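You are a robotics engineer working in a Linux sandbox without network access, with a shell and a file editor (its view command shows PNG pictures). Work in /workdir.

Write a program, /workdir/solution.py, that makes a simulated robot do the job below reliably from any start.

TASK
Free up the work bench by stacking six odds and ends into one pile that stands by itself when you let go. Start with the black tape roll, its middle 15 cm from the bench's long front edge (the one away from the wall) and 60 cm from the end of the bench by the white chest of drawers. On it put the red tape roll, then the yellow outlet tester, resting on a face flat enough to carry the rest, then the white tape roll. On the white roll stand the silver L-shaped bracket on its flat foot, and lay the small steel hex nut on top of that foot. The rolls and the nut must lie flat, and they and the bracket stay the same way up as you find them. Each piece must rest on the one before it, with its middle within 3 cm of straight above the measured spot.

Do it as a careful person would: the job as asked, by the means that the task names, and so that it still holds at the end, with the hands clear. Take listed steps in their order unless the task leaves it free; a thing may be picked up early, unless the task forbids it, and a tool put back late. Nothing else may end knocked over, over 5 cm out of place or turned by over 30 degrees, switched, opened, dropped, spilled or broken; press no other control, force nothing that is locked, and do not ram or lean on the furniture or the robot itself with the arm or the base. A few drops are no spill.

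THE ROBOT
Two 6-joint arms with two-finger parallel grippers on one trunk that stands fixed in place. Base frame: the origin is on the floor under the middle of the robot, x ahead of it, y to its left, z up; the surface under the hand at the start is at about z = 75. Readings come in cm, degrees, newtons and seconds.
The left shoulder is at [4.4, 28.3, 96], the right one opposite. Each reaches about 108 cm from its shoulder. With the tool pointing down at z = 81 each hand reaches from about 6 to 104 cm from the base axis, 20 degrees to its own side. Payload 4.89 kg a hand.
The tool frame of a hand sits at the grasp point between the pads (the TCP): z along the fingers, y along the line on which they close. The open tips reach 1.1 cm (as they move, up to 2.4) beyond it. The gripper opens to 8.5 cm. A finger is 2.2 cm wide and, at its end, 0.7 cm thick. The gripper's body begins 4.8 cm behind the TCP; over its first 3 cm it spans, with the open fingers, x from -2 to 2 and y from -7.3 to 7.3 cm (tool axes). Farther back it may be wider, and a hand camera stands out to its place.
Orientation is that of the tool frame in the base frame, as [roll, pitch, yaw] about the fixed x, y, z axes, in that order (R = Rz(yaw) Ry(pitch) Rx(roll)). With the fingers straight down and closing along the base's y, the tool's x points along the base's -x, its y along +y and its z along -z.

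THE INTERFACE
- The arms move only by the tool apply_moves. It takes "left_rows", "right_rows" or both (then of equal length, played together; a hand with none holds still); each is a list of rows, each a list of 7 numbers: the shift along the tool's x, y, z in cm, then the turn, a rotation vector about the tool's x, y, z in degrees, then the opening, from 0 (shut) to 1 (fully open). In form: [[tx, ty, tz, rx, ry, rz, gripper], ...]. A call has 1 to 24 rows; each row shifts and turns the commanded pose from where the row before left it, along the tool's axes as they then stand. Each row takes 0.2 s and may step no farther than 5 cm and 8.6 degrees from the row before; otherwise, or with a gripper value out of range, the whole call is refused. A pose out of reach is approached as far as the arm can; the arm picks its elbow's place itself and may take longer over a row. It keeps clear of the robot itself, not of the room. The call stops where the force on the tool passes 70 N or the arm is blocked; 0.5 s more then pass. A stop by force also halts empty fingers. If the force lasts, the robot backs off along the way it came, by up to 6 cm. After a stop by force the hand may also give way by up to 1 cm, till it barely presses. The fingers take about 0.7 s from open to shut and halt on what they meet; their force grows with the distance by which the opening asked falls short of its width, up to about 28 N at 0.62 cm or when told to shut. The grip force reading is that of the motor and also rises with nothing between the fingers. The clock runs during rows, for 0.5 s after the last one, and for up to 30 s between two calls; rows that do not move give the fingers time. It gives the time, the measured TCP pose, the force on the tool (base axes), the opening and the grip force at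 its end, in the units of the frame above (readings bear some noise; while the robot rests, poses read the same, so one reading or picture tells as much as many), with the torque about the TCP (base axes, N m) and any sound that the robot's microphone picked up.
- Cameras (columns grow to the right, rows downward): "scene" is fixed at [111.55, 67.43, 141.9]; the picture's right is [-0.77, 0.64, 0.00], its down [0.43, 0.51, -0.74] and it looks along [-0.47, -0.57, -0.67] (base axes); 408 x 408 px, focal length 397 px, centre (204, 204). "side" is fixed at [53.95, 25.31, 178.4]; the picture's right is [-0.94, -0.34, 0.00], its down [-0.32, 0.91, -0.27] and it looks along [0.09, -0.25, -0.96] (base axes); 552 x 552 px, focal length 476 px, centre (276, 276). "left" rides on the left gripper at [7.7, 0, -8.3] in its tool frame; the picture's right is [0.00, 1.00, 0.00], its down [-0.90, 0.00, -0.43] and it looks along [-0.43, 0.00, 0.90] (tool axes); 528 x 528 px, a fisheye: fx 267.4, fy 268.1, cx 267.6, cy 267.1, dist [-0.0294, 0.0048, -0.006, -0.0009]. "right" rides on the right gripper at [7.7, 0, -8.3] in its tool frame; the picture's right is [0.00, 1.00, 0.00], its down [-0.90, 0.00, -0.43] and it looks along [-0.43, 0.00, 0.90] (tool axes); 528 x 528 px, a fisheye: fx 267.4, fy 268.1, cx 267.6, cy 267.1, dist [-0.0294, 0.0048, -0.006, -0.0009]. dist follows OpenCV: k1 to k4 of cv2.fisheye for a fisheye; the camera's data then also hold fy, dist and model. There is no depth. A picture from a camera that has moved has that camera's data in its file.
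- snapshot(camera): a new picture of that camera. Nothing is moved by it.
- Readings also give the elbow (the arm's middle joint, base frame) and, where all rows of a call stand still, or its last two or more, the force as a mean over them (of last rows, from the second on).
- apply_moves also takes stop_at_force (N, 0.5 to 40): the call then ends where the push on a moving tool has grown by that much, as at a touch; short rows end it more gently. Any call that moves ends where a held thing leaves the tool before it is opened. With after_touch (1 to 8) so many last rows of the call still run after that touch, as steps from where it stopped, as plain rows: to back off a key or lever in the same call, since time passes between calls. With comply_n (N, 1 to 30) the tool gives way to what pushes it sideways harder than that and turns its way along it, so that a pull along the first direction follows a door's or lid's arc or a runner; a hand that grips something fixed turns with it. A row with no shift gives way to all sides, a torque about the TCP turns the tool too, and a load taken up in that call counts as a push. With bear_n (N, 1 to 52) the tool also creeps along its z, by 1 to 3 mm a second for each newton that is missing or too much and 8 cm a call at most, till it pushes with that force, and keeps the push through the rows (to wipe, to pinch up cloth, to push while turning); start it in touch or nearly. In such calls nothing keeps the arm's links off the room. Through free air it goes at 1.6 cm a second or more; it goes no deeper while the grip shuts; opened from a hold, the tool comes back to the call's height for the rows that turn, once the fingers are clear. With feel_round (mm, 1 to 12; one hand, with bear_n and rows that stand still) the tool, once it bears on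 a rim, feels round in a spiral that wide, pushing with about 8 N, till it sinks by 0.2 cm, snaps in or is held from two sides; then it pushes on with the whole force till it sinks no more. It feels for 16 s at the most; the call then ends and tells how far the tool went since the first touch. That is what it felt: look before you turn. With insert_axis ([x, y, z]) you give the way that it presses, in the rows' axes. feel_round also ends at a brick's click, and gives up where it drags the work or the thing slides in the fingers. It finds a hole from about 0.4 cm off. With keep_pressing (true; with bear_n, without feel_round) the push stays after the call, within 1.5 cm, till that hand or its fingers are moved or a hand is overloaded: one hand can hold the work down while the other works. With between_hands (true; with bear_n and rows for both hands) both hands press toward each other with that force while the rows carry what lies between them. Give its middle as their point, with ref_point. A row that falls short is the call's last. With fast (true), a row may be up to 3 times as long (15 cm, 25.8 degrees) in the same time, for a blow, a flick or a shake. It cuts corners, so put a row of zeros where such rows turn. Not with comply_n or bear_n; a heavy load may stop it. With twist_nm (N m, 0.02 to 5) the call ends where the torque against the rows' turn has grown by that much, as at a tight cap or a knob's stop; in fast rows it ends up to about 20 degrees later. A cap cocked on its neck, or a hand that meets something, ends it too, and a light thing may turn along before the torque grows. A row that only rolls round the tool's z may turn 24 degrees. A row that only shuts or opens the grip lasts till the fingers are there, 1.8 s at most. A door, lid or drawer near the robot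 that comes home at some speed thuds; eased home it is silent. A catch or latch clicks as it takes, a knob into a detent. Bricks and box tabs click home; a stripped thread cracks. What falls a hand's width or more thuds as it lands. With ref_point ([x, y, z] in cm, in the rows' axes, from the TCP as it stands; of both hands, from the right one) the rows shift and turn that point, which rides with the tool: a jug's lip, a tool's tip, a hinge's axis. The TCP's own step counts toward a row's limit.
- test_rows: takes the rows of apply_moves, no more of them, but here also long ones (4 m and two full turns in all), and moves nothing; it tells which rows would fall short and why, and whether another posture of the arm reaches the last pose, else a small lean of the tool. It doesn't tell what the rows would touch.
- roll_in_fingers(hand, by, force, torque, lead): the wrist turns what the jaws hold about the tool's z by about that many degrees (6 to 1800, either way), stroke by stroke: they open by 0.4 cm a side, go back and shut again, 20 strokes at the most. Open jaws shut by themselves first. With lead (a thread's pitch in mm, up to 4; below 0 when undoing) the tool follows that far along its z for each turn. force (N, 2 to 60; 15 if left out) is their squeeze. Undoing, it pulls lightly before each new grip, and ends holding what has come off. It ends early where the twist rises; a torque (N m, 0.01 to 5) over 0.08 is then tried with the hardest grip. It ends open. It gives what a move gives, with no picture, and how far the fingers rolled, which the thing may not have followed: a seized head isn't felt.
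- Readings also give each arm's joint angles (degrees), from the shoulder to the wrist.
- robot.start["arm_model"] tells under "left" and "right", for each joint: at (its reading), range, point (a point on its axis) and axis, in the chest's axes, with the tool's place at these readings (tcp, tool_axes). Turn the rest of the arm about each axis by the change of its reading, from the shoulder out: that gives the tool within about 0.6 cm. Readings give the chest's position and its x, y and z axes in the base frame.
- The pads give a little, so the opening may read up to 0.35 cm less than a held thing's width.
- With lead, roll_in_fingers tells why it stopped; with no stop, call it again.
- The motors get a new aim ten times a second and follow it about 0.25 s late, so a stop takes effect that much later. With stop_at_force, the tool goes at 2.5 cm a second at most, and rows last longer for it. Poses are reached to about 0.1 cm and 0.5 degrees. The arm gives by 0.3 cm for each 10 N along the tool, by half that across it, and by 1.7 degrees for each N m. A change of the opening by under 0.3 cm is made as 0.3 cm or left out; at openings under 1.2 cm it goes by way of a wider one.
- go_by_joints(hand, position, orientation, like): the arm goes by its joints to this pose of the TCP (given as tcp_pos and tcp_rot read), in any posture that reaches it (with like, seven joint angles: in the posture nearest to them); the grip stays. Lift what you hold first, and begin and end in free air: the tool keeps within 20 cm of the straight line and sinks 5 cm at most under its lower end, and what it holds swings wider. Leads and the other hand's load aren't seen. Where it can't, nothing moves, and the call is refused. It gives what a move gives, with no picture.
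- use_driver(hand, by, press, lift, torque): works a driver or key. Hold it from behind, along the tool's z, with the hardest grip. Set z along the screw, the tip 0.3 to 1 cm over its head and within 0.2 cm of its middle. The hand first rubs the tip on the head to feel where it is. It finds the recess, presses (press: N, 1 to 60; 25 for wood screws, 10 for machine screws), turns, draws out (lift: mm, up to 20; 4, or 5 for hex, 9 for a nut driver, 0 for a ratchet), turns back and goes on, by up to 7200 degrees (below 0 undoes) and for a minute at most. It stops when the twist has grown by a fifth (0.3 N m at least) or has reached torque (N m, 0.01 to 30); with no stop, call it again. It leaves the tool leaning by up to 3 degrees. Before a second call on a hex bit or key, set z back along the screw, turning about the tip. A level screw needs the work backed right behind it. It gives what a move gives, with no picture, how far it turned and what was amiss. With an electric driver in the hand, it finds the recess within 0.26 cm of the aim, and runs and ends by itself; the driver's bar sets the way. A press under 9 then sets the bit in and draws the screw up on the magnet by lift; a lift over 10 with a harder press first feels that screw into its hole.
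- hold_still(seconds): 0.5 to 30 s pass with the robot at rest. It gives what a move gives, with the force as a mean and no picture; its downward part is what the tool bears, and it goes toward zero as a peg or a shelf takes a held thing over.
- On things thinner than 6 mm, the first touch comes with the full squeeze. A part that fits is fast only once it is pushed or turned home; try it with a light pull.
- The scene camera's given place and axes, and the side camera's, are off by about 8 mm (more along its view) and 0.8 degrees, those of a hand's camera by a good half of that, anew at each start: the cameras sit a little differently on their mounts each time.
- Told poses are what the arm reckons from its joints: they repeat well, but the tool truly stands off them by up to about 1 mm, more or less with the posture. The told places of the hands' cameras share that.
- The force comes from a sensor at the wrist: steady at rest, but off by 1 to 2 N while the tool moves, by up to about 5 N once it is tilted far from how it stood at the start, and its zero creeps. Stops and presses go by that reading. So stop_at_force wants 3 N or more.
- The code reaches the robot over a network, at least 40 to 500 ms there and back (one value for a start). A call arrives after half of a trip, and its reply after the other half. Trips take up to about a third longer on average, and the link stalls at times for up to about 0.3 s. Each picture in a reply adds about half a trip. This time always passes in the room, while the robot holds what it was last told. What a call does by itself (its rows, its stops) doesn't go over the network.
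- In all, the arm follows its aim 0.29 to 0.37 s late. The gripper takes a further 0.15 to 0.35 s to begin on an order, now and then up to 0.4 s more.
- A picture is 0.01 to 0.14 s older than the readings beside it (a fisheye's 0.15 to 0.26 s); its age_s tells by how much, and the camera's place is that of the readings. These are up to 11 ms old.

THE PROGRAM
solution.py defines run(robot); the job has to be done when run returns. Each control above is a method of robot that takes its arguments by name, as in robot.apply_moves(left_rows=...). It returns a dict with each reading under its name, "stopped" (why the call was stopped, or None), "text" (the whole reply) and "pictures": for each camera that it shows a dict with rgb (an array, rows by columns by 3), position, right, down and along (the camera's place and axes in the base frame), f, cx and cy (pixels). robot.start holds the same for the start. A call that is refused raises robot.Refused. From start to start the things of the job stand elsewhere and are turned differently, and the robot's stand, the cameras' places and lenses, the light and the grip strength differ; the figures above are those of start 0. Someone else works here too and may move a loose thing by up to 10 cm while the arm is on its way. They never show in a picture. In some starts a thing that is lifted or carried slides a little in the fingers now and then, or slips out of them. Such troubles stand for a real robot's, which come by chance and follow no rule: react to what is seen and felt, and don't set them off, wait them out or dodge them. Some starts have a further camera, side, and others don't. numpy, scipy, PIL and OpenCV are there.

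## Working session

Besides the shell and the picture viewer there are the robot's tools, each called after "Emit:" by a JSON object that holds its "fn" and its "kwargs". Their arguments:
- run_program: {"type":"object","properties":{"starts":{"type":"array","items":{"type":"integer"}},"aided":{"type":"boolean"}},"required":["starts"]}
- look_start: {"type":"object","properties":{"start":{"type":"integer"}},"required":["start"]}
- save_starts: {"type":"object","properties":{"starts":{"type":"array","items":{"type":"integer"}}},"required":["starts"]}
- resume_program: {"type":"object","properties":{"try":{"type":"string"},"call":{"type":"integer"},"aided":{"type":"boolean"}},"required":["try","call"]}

Start 0 reads:
t: 0.0
left_tcp_pos: [51.01, 23.26, 104.19]
left_tcp_rot: [-180.0, 0.0, -179.9]
left_wrist_force: [0.0, 0.0, 0.0]
left_torque: [0.0, 0.0, 0.0]
left_width: 8.52
left_grip_force: 0.0
left_joint angles: [6.7, -1.3, 0.0, 106.3, 104.9, 90.0, 6.7]
left_elbow: [4.92, 41.39, 138.5]
right_tcp_pos: [65.8, -24.02, 106.62]
right_tcp_rot: [-180.0, 0.0, -180.0]
right_wrist_force: [0.0, 0.0, 0.0]
right_torque: [0.0, 0.0, 0.0]
right_width: 8.52
right_grip_force: 0.0
right_joint angles: [4.3, 16.7, 0.0, 82.0, 98.7, 90.0, 4.4]
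right_elbow: [18.09, -40.39, 136.71]
chest position: [-0.0, 0.01, 96.0]
chest axes: [[1.0, 0.0002, 0.0], [-0.0002, 1.0, 0.0], [0.0, 0.0, 1.0]]
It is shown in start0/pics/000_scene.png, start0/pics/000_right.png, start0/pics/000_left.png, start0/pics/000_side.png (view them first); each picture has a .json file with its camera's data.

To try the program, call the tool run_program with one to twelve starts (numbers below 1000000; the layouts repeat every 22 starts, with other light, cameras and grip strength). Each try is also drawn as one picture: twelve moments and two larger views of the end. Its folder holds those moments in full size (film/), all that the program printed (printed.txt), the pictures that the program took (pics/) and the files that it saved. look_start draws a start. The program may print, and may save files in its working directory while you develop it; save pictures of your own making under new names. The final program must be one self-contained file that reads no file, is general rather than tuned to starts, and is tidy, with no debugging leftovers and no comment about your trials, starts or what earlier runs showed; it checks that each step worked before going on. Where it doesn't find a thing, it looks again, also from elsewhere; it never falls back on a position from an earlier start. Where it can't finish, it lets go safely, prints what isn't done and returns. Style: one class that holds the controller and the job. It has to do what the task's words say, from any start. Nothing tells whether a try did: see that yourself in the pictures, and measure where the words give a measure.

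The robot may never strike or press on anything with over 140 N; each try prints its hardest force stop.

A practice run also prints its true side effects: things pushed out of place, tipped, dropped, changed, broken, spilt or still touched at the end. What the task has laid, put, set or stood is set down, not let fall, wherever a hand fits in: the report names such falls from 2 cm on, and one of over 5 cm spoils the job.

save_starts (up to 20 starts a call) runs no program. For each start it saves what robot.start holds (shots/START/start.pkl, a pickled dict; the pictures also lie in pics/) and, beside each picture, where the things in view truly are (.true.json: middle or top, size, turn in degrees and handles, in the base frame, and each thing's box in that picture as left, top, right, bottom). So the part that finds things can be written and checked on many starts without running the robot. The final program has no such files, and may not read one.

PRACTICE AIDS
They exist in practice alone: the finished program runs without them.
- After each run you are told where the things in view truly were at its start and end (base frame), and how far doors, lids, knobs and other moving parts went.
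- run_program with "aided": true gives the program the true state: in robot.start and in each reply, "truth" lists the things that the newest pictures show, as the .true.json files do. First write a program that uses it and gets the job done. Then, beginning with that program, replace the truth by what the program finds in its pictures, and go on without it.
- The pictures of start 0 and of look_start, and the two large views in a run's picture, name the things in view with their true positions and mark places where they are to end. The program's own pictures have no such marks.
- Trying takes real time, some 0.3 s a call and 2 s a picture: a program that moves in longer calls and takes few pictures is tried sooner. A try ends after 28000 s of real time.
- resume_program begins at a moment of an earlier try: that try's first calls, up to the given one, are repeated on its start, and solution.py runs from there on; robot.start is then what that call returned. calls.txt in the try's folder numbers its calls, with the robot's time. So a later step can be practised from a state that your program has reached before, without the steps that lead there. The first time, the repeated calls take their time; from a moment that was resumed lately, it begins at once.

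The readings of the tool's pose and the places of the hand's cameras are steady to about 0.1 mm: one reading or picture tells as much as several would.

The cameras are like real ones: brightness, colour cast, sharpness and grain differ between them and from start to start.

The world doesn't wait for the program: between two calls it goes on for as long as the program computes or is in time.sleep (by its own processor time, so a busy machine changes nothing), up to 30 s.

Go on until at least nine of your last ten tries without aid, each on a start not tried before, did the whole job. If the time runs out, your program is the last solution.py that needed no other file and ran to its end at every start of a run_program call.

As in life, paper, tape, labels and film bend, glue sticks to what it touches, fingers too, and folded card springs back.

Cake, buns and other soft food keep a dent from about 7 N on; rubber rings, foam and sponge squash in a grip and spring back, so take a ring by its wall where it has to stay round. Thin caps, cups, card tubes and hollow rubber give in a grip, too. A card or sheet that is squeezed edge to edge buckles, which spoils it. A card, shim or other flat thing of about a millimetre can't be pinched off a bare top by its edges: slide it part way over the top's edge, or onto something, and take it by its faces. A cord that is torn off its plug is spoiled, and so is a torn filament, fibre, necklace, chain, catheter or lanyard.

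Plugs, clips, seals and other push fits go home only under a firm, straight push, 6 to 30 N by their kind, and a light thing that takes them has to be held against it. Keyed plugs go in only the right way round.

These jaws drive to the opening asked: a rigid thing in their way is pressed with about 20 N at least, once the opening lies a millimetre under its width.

```bash
cd /workdir; ls -laR . | head -50; cat start0/pics/*.json; nproc; free -g; python3 -c "import numpy, scipy, cv2, PIL; print(numpy.__version__, scipy.__version__, cv2.__version__, PIL.__version__)"; python3 --version; pip list 2>/dev/null
```

```text
.:
total 16
drwxr-xr-x  4 agent agent 4096 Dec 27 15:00 .
drwxr-xr-x 22 root  root  4096 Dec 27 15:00 ..
drwxr-xr-x  2 agent agent 4096 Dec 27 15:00 pics
drwxr-xr-x  3 agent agent 4096 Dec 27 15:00 start0

./pics:
total 8
drwxr-xr-x 2 agent agent 4096 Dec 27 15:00 .
drwxr-xr-x 4 agent agent 4096 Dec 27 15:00 ..

./start0:
total 12
drwxr-xr-x 3 agent agent 4096 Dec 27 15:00 .
drwxr-xr-x 4 agent agent 4096 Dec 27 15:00 ..
drwxr-xr-x 2 agent agent 4096 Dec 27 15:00 pics

./start0/pics:
total 1536
drwxr-xr-x 2 agent agent   4096 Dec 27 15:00 .
drwxr-xr-x 3 agent agent   4096 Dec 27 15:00 ..
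-rw-r--r-- 1 agent agent    270 Jan  1  1970 000_left.json
-rw-r--r-- 1 agent agent 406275 Jan  1  1970 000_left.png
-rw-r--r-- 1 agent agent    267 Jan  1  1970 000_right.json
-rw-r--r-- 1 agent agent 356533 Jan  1  1970 000_right.png
-rw-r--r-- 1 agent agent    195 Jan  1  1970 000_scene.json
-rw-r--r-- 1 agent agent 274130 Jan  1  1970 000_scene.png
-rw-r--r-- 1 agent agent    195 Jan  1  1970 000_side.json
-rw-r--r-- 1 agent agent 502586 Jan  1  1970 000_side.png
{"position": [43.25, 23.29, 112.48], "right": [-0.0014, 1.0, 0.0002], "down": [0.9035, 0.0011, 0.4286], "along": [0.4286, 0.0008, -0.9035], "f": 267.4, "cx": 267.6, "cy": 267.1, "fy": 268.1, "dist": [-0.0294, 0.0048, -0.006, -0.0009], "model": "fisheye", "age_s": 0.216}{"position": [58.07, -23.89, 114.9], "right": [-0.0002, 1.0, 0.0003], "down": [0.9033, 0.0, 0.4292], "along": [0.4292, 0.0004, -0.9033], "f": 267.4, "cx": 267.6, "cy": 267.1, "fy": 268.1, "dist": [-0.0294, 0.0048, -0.006, -0.0009], "model": "fisheye", "age_s": 0.235}{"position": [111.55, 67.43, 141.9], "right": [-0.7703, 0.6377, 0.0], "down": [0.4254, 0.5139, -0.7449], "along": [-0.475, -0.5738, -0.6672], "f": 397.0, "cx": 204.0, "cy": 204.0, "age_s": 0.128}{"position": [53.95, 25.31, 178.4], "right": [-0.9418, -0.3361, 0.0], "down": [-0.3237, 0.907, -0.2693], "along": [0.0905, -0.2536, -0.9631], "f": 476.3, "cx": 276.0, "cy": 276.0, "age_s": 0.111}2
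               total        used        free      shared  buff/cache   available
Mem:               3           0           3           0           0           3
Swap:              0           0           0
2.3.5 1.16.1 4.12.0 12.3.0
Python 3.13.15
```

View /workdir/start0/pics/000_scene.png

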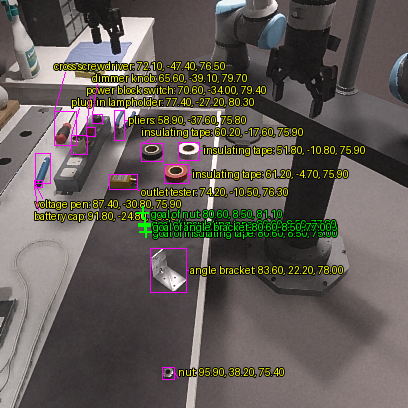

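View /workdir/start0/pics/000_side.png

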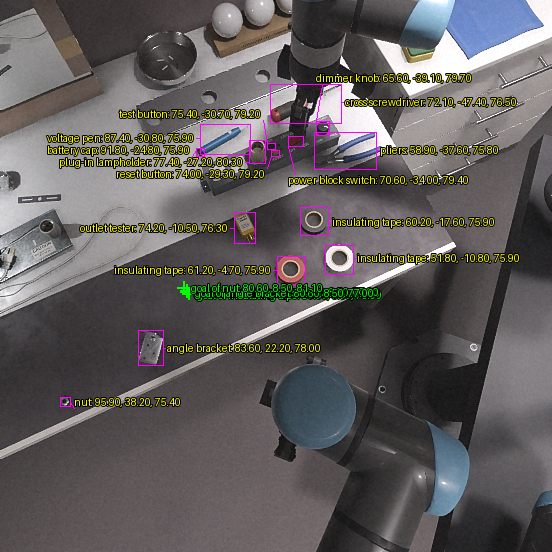

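View /workdir/start0/pics/000_left.png

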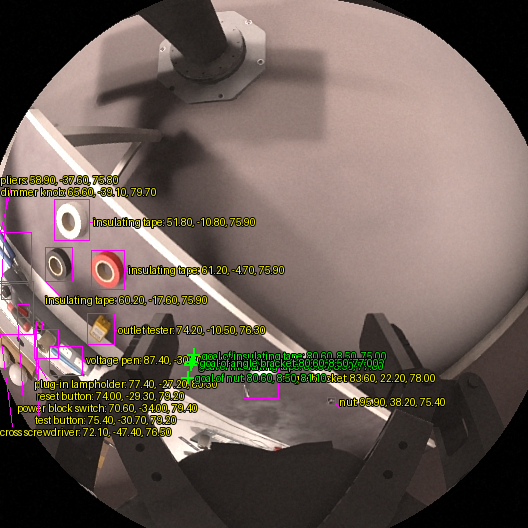

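View /workdir/start0/pics/000_right.png

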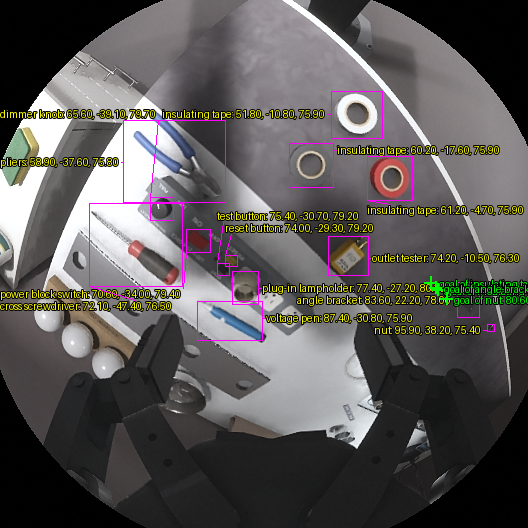

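Emit:
{"fn": "save_starts", "kwargs": {"starts": [0,1,2,3,4,5,6,7,8,9,10,11,12,13,14,15,16,17,18,19]}}

```text
shots/0: start.pkl, pics/000_scene.true.json, pics/000_right.true.json, pics/000_left.true.json, pics/000_side.true.json
shots/1: start.pkl, pics/000_scene.true.json, pics/000_right.true.json, pics/000_left.true.json, pics/000_side.true.json
shots/2: start.pkl, pics/000_scene.true.json, pics/000_right.true.json, pics/000_left.true.json, pics/000_side.true.json
shots/3: start.pkl, pics/000_scene.true.json, pics/000_right.true.json, pics/000_left.true.json, pics/000_side.true.json
shots/4: start.pkl, pics/000_scene.true.json, pics/000_right.true.json, pics/000_left.true.json, pics/000_side.true.json
shots/5: start.pkl, pics/000_scene.true.json, pics/000_right.true.json, pics/000_left.true.json, pics/000_side.true.json
shots/6: start.pkl, pics/000_scene.true.json, pics/000_right.true.json, pics/000_left.true.json, pics/000_side.true.json
shots/7: start.pkl, pics/000_scene.true.json, pics/000_right.true.json, pics/000_left.true.json, pics/000_side.true.json
shots/8: start.pkl, pics/000_scene.true.json, pics/000_right.true.json, pics/000_left.true.json, pics/000_side.true.json
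shots/9: start.pkl, pics/000_scene.true.json, pics/000_right.true.json, pics/000_left.true.json, pics/000_side.true.json
shots/10: start.pkl, pics/000_scene.true.json, pics/000_right.true.json, pics/000_left.true.json, pics/000_side.true.json
shots/11: start.pkl, pics/000_scene.true.json, pics/000_right.true.json, pics/000_left.true.json, pics/000_side.true.json
shots/12: start.pkl, pics/000_scene.true.json, pics/000_right.true.json, pics/000_left.true.json, pics/000_side.true.json
shots/13: start.pkl, pics/000_scene.true.json, pics/000_right.true.json, pics/000_left.true.json, pics/000_side.true.json
shots/14: start.pkl, pics/000_scene.true.json, pics/000_right.true.json, pics/000_left.true.json, pics/000_side.true.json
shots/15: start.pkl, pics/000_scene.true.json, pics/000_right.true.json, pics/000_left.true.json, pics/000_side.true.json
shots/16: start.pkl, pics/000_scene.true.json, pics/000_right.true.json, pics/000_left.true.json, pics/000_side.true.json
shots/17: start.pkl, pics/000_scene.true.json, pics/000_right.true.json, pics/000_left.true.json, pics/000_side.true.json
shots/18: start.pkl, pics/000_scene.true.json, pics/000_right.true.json, pics/000_left.true.json, pics/000_side.true.json
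shots/19: start.pkl, pics/000_scene.true.json, pics/000_right.true.json, pics/000_left.true.json, pics/000_side.true.json
```

Emit:
{"fn": "save_starts", "kwargs": {"starts": [20,21,22,23,24,25,26,27,28,29,30,31,32,33,34,35,36,37,38,39]}}

```text
shots/20: start.pkl, pics/000_scene.true.json, pics/000_right.true.json, pics/000_left.true.json, pics/000_side.true.json
shots/21: start.pkl, pics/000_scene.true.json, pics/000_right.true.json, pics/000_left.true.json, pics/000_side.true.json
shots/22: start.pkl, pics/000_scene.true.json, pics/000_right.true.json, pics/000_left.true.json, pics/000_side.true.json
shots/23: start.pkl, pics/000_scene.true.json, pics/000_right.true.json, pics/000_left.true.json, pics/000_side.true.json
shots/24: start.pkl, pics/000_scene.true.json, pics/000_right.true.json, pics/000_left.true.json, pics/000_side.true.json
shots/25: start.pkl, pics/000_scene.true.json, pics/000_right.true.json, pics/000_left.true.json, pics/000_side.true.json
shots/26: start.pkl, pics/000_scene.true.json, pics/000_right.true.json, pics/000_left.true.json, pics/000_side.true.json
shots/27: start.pkl, pics/000_scene.true.json, pics/000_right.true.json, pics/000_left.true.json, pics/000_side.true.json
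shots/28: start.pkl, pics/000_scene.true.json, pics/000_right.true.json, pics/000_left.true.json, pics/000_side.true.json
shots/29: start.pkl, pics/000_scene.true.json, pics/000_right.true.json, pics/000_left.true.json, pics/000_side.true.json
shots/30: start.pkl, pics/000_scene.true.json, pics/000_right.true.json, pics/000_left.true.json, pics/000_side.true.json
shots/31: start.pkl, pics/000_scene.true.json, pics/000_right.true.json, pics/000_left.true.json, pics/000_side.true.json
shots/32: start.pkl, pics/000_scene.true.json, pics/000_right.true.json, pics/000_left.true.json, pics/000_side.true.json
shots/33: start.pkl, pics/000_scene.true.json, pics/000_right.true.json, pics/000_left.true.json, pics/000_side.true.json
shots/34: start.pkl, pics/000_scene.true.json, pics/000_right.true.json, pics/000_left.true.json, pics/000_side.true.json
shots/35: start.pkl, pics/000_scene.true.json, pics/000_right.true.json, pics/000_left.true.json, pics/000_side.true.json
shots/36: start.pkl, pics/000_scene.true.json, pics/000_right.true.json, pics/000_left.true.json, pics/000_side.true.json
shots/37: start.pkl, pics/000_scene.true.json, pics/000_right.true.json, pics/000_left.true.json, pics/000_side.true.json
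shots/38: start.pkl, pics/000_scene.true.json, pics/000_right.true.json, pics/000_left.true.json, pics/000_side.true.json
shots/39: start.pkl, pics/000_scene.true.json, pics/000_right.true.json, pics/000_left.true.json, pics/000_side.true.json
```

```bash
cd /workdir; ls -la shots/0 shots/0/pics; cat shots/0/pics/000_side.true.json; python3 -c "
import pickle
s=pickle.load(open('shots/0/start.pkl','rb'))
for k,v in s.items():
    if k=='pictures':
        for c,p in v.items(): print(c,{a:(b if a!='rgb' else b.shape) for a,b in p.items()})
    else: print(k,repr(v))
"; for i in $(seq 0 39); do echo -n "$i: "; ls shots/$i/pics/*.png | xargs -n1 basename | tr '\n' ' '; echo; done
```

```text
shots/0:
total 3032
drwxr-xr-x  3 agent agent    4096 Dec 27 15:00 .
drwxr-xr-x 42 agent agent    4096 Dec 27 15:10 ..
drwxr-xr-x  2 agent agent    4096 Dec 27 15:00 pics
-rw-r--r--  1 agent agent 3091374 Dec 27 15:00 start.pkl

shots/0/pics:
total 1520
drwxr-xr-x 2 agent agent   4096 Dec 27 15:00 .
drwxr-xr-x 3 agent agent   4096 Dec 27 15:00 ..
-rw-r--r-- 1 agent agent    270 Jan  1  1970 000_left.json
-rw-r--r-- 1 agent agent 401713 Jan  1  1970 000_left.png
-rw-r--r-- 1 agent agent   2849 Jan  1  1970 000_left.true.json
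-rw-r--r-- 1 agent agent    267 Jan  1  1970 000_right.json
-rw-r--r-- 1 agent agent 341981 Jan  1  1970 000_right.png
-rw-r--r-- 1 agent agent   2870 Jan  1  1970 000_right.true.json
-rw-r--r-- 1 agent agent    195 Jan  1  1970 000_scene.json
-rw-r--r-- 1 agent agent 261021 Jan  1  1970 000_scene.png
-rw-r--r-- 1 agent agent   2832 Jan  1  1970 000_scene.true.json
-rw-r--r-- 1 agent agent    195 Jan  1  1970 000_side.json
-rw-r--r-- 1 agent agent 499907 Jan  1  1970 000_side.png
-rw-r--r-- 1 agent agent   2898 Jan  1  1970 000_side.true.json
{"time_s": 0.0, "things": [{"name": "insulating tape", "centre": [60.2, -17.6, 75.9], "size": [6.2, 6.2, 1.9], "yaw": 153.0, "tilt": 0, "foot_top_z": [75.0, 76.9], "box": [300, 207, 328, 235]}, {"name": "bench top", "top": [113.1, 12.7, 75.0], "size": [170.0, 69.0], "yaw": -135.0}, {"name": "insulating tape", "centre": [61.2, -4.7, 75.9], "size": [6.2, 6.2, 1.9], "yaw": -6.0, "tilt": 0, "foot_top_z": [75.0, 76.9], "box": [277, 256, 305, 285]}, {"name": "outlet tester", "centre": [74.2, -10.5, 76.3], "size": [3.2, 2.7, 7.2], "yaw": -135.0, "tilt": 90, "foot_top_z": [75.0, 77.7], "box": [234, 212, 255, 243]}, {"name": "insulating tape", "centre": [51.8, -10.8, 75.9], "size": [6.2, 6.2, 1.9], "yaw": -38.0, "tilt": 0, "foot_top_z": [75.0, 76.9], "box": [325, 245, 353, 274]}, {"name": "angle bracket", "centre": [83.6, 22.2, 78.0], "size": [6.0, 4.0, 6.0], "yaw": 99.0, "tilt": 0, "foot_top_z": [75.0, 81.0], "box": [138, 330, 163, 365]}, {"name": "nut", "centre": [95.9, 38.2, 75.4], "size": [1.9, 1.6, 0.8], "yaw": 134.0, "tilt": 0, "foot_top_z": [75.0, 75.8], "box": [60, 397, 70, 406]}, {"name": "plug-in lampholder", "centre": [77.4, -27.2, 80.3], "size": [3.5, 3.5, 5.7], "yaw": -135.0, "tilt": 0, "foot_top_z": [77.4, 83.1], "box": [249, 140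, 265, 163]}, {"name": "reset button", "centre": [74.0, -29.3, 79.2], "handles": [[74.0, -29.3, 79.5]], "moves": "slides", "axis": [0.0, 0.0, -1.0], "now": -0.0, "shut_open": [0.0, 0.3], "box": [271, 150, 279, 156]}, {"name": "power block switch", "centre": [70.6, -34.0, 79.4], "handles": [[69.9, -34.7, 80.0], [71.4, -33.2, 79.6]], "moves": "turns", "axis": [0.71, -0.71, 0.0], "pivot": [70.6, -34.1, 79.2], "now": -12.0, "shut_open": [-12.0, 12.0], "box": [288, 136, 303, 146]}, {"name": "test button", "centre": [75.4, -30.7, 79.2], "handles": [[75.4, -30.7, 79.5]], "moves": "slides", "axis": [0.0, 0.0, -1.0], "now": -0.0, "shut_open": [0.0, 0.3], "box": [267, 143, 275, 149]}, {"name": "dimmer knob", "centre": [65.6, -39.1, 79.7], "handles": [[65.6, -39.1, 79.8]], "moves": "turns", "axis": [0.0, 0.0, -1.0], "pivot": [65.6, -39.1, 79.0], "now": 135.0, "shut_open": [-135.0, 135.0], "box": [316, 121, 329, 135]}, {"name": "pliers", "centre": [58.9, -37.6, 75.8], "size": [17.3, 4.0, 1.6], "yaw": 43.0, "tilt": 1, "foot_top_z": [74.8, 76.7], "handles": [[55.5, -39.8, 75.7]], "box": [314, 132, 376, 169]}, {"name": "voltage pen", "centre": [87.4, -30.8, 75.9], "size": [1.9, 1.8, 14.1], "yaw": 54.0, "tilt": 90, "foot_top_z": [75.0, 76.9], "box": [200, 124, 250, 154]}, {"name": "cross screwdriver", "centre": [72.1, -47.4, 76.5], "size": [20.4, 3.4, 3.1], "yaw": -129.0, "tilt": 0, "foot_top_z": [75.0, 78.1], "handles": [[75.7, -43.0, 76.5]], "box": [270, 84, 341, 123]}, {"name": "battery cap", "centre": [91.8, -24.8, 75.9], "size": [1.8, 1.8, 0.6], "yaw": 54.0, "tilt": 90, "foot_top_z": [75.0, 76.9], "box": [196, 148, 204, 156]}]}stopped None
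text 't: 0.0\nleft_tcp_pos: [51.01, 23.26, 104.19]\nleft_tcp_rot: [-180.0, 0.0, -179.9]\nleft_wrist_force: [0.0, 0.0, 0.0]\nleft_torque: [0.0, 0.0, 0.0]\nleft_width: 8.52\nleft_grip_force: 0.0\nleft_joint angles: [6.7, -1.3, 0.0, 106.3, 104.9, 90.0, 6.7]\nleft_elbow: [4.92, 41.39, 138.5]\nright_tcp_pos: [65.8, -24.02, 106.62]\nright_tcp_rot: [-180.0, 0.0, -180.0]\nright_wrist_force: [0.0, 0.0, 0.0]\nright_torque: [0.0, 0.0, 0.0]\nright_width: 8.52\nright_grip_force: 0.0\nright_joint angles: [4.3, 16.7, 0.0, 82.0, 98.7, 90.0, 4.4]\nright_elbow: [18.09, -40.39, 136.71]\nchest position: [-0.0, 0.01, 96.0]\nchest axes: [[1.0, 0.0002, 0.0], [-0.0002, 1.0, 0.0], [0.0, 0.0, 1.0]]'
t 0.0
left_tcp_pos [51.01, 23.26, 104.19]
left_tcp_rot [-180.0, 0.0, -179.9]
left_wrist_force [0.0, 0.0, 0.0]
left_torque [0.0, 0.0, 0.0]
left_width 8.52
left_grip_force 0.0
left_joint angles [6.7, -1.3, 0.0, 106.3, 104.9, 90.0, 6.7]
left_elbow [4.92, 41.39, 138.5]
right_tcp_pos [65.8, -24.02, 106.62]
right_tcp_rot [-180.0, 0.0, -180.0]
right_wrist_force [0.0, 0.0, 0.0]
right_torque [0.0, 0.0, 0.0]
right_width 8.52
right_grip_force 0.0
right_joint angles [4.3, 16.7, 0.0, 82.0, 98.7, 90.0, 4.4]
right_elbow [18.09, -40.39, 136.71]
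chest position [-0.0, 0.01, 96.0]
chest axes [[1.0, 0.0002, 0.0], [-0.0002, 1.0, 0.0], [0.0, 0.0, 1.0]]
scene {'position': array([111.55,  67.43, 141.9 ]), 'right': array([-0.7703,  0.6377,  0.    ]), 'down': array([ 0.4254,  0.5139, -0.7449]), 'along': array([-0.475 , -0.5738, -0.6672]), 'f': 397.0, 'cx': 204.0, 'cy': 204.0, 'age_s': 0.128, 'rgb': (408, 408, 3)}
right {'position': array([ 58.07, -23.89, 114.9 ]), 'right': array([-2.e-04,  1.e+00,  3.e-04]), 'down': array([0.9033, 0.    , 0.4292]), 'along': array([ 4.292e-01,  4.000e-04, -9.033e-01]), 'f': 267.4, 'cx': 267.6, 'cy': 267.1, 'fy': 268.1, 'dist': array([-0.0294,  0.0048, -0.006 , -0.0009]), 'model': 'fisheye', 'age_s': 0.235, 'rgb': (528, 528, 3)}
left {'position': array([ 43.25,  23.29, 112.48]), 'right': array([-1.4e-03,  1.0e+00,  2.0e-04]), 'down': array([0.9035, 0.0011, 0.4286]), 'along': array([ 4.286e-01,  8.000e-04, -9.035e-01]), 'f': 267.4, 'cx': 267.6, 'cy': 267.1, 'fy': 268.1, 'dist': array([-0.0294,  0.0048, -0.006 , -0.0009]), 'model': 'fisheye', 'age_s': 0.216, 'rgb': (528, 528, 3)}
side {'position': array([ 53.95,  25.31, 178.4 ]), 'right': array([-0.9418, -0.3361,  0.    ]), 'down': array([-0.3237,  0.907 , -0.2693]), 'along': array([ 0.0905, -0.2536, -0.9631]), 'f': 476.3, 'cx': 276.0, 'cy': 276.0, 'age_s': 0.111, 'rgb': (552, 552, 3)}
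arm_model {'left': {'at': [6.66, -1.35, 0.0, 106.27, 104.92, 89.99, 6.71], 'range': [[-170.0, 170.0], [-95.0, 112.0], [0.0, 0.0], [2.0, 164.0], [-66.0, 273.0], [-170.0, 170.0], [-175.0, 175.0]], 'point': [[6.0, 42.0, 0.0], [4.4, 28.29, 0.0], [4.4, 28.29, 0.0], [4.93, 41.42, 42.49], [42.55, 37.03, 32.39], [41.08, 24.41, 32.39], [51.01, 23.25, 22.39]], 'axis': [[0.0, 0.0, -1.0], [0.1159, 0.9933, 0.0], [0.0, 0.0, 0.0], [0.1159, 0.9933, 0.0], [-0.1159, -0.9933, 0.0], [0.9933, -0.1159, -0.0001], [0.0001, 0.0001, 1.0]], 'slides': [False, False, False, False, False, False, False], 'tcp': [51.01, 23.25, 8.19], 'tool_axes': [[-1.0, -0.0009, 0.0001], [-0.0009, 1.0, -0.0001], [-0.0001, -0.0001, -1.0]]}, 'right': {'at': [4.35, 16.67, 0.0, 81.98, 98.67, 90.01, 4.36], 'range': [[-170.0, 170.0], [-95.0, 112.0], [0.0, 0.0], [2.0, 164.0], [-66.0, 273.0], [-170.0, 170.0], [-175.0, 175.0]], 'point': [[6.0, -42.0, 0.0], [4.95, -28.24, 0.0], [4.95, -28.24, 0.0], [18.11, -40.38, 40.71], [56.75, -37.44, 34.81], [55.79, -24.78, 34.81], [65.76, -24.02, 24.81]], 'axis': [[0.0, 0.0, 1.0], [-0.0758, 0.9971, 0.0], [0.0, 0.0, 0.0], [-0.0758, 0.9971, 0.0], [0.0758, -0.9971, 0.0], [-0.9971, -0.0758, -0.0003], [0.0003, -0.0001, -1.0]], 'slides': [False, False, False, False, False, False, False], 'tcp': [65.76, -24.02, 10.61], 'tool_axes': [[-1.0, 0.0003, -0.0003], [0.0003, 1.0, -0.0001], [0.0003, -0.0001, -1.0]]}}
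0: 000_left.png 000_right.png 000_scene.png 000_side.png 
1: 000_left.png 000_right.png 000_scene.png 000_side.png 
2: 000_left.png 000_right.png 000_scene.png 000_side.png 
3: 000_left.png 000_right.png 000_scene.png 000_side.png 
4: 000_left.png 000_right.png 000_scene.png 000_side.png 
5: 000_left.png 000_right.png 000_scene.png 000_side.png 
6: 000_left.png 000_right.png 000_scene.png 000_side.png 
7: 000_left.png 000_right.png 000_scene.png 000_side.png 
8: 000_left.png 000_right.png 000_scene.png 000_side.png 
9: 000_left.png 000_right.png 000_scene.png 000_side.png 
10: 000_left.png 000_right.png 000_scene.png 000_side.png 
11: 000_left.png 000_right.png 000_scene.png 000_side.png 
12: 000_left.png 000_right.png 000_scene.png 000_side.png 
13: 000_left.png 000_right.png 000_scene.png 000_side.png 
14: 000_left.png 000_right.png 000_scene.png 000_side.png 
15: 000_left.png 000_right.png 000_scene.png 000_side.png 
16: 000_left.png 000_right.png 000_scene.png 000_side.png 
17: 000_left.png 000_right.png 000_scene.png 000_side.png 
18: 000_left.png 000_right.png 000_scene.png 000_side.png 
19: 000_left.png 000_right.png 000_scene.png 000_side.png 
20: 000_left.png 000_right.png 000_scene.png 000_side.png 
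21: 000_left.png 000_right.png 000_scene.png 000_side.png 
22: 000_left.png 000_right.png 000_scene.png 000_side.png 
23: 000_left.png 000_right.png 000_scene.png 000_side.png 
24: 000_left.png 000_right.png 000_scene.png 000_side.png 
25: 000_left.png 000_right.png 000_scene.png 000_side.png 
26: 000_left.png 000_right.png 000_scene.png 000_side.png 
27: 000_left.png 000_right.png 000_scene.png 000_side.png 
28: 000_left.png 000_right.png 000_scene.png 000_side.png 
29: 000_left.png 000_right.png 000_scene.png 000_side.png 
30: 000_left.png 000_right.png 000_scene.png 000_side.png 
31: 000_left.png 000_right.png 000_scene.png 000_side.png 
32: 000_left.png 000_right.png 000_scene.png 000_side.png 
33: 000_left.png 000_right.png 000_scene.png 000_side.png 
34: 000_left.png 000_right.png 000_scene.png 000_side.png 
35: 000_left.png 000_right.png 000_scene.png 000_side.png 
36: 000_left.png 000_right.png 000_scene.png 000_side.png 
37: 000_left.png 000_right.png 000_scene.png 000_side.png 
38: 000_left.png 000_right.png 000_scene.png 000_side.png 
39: 000_left.png 000_right.png 000_scene.png 000_side.png 
```

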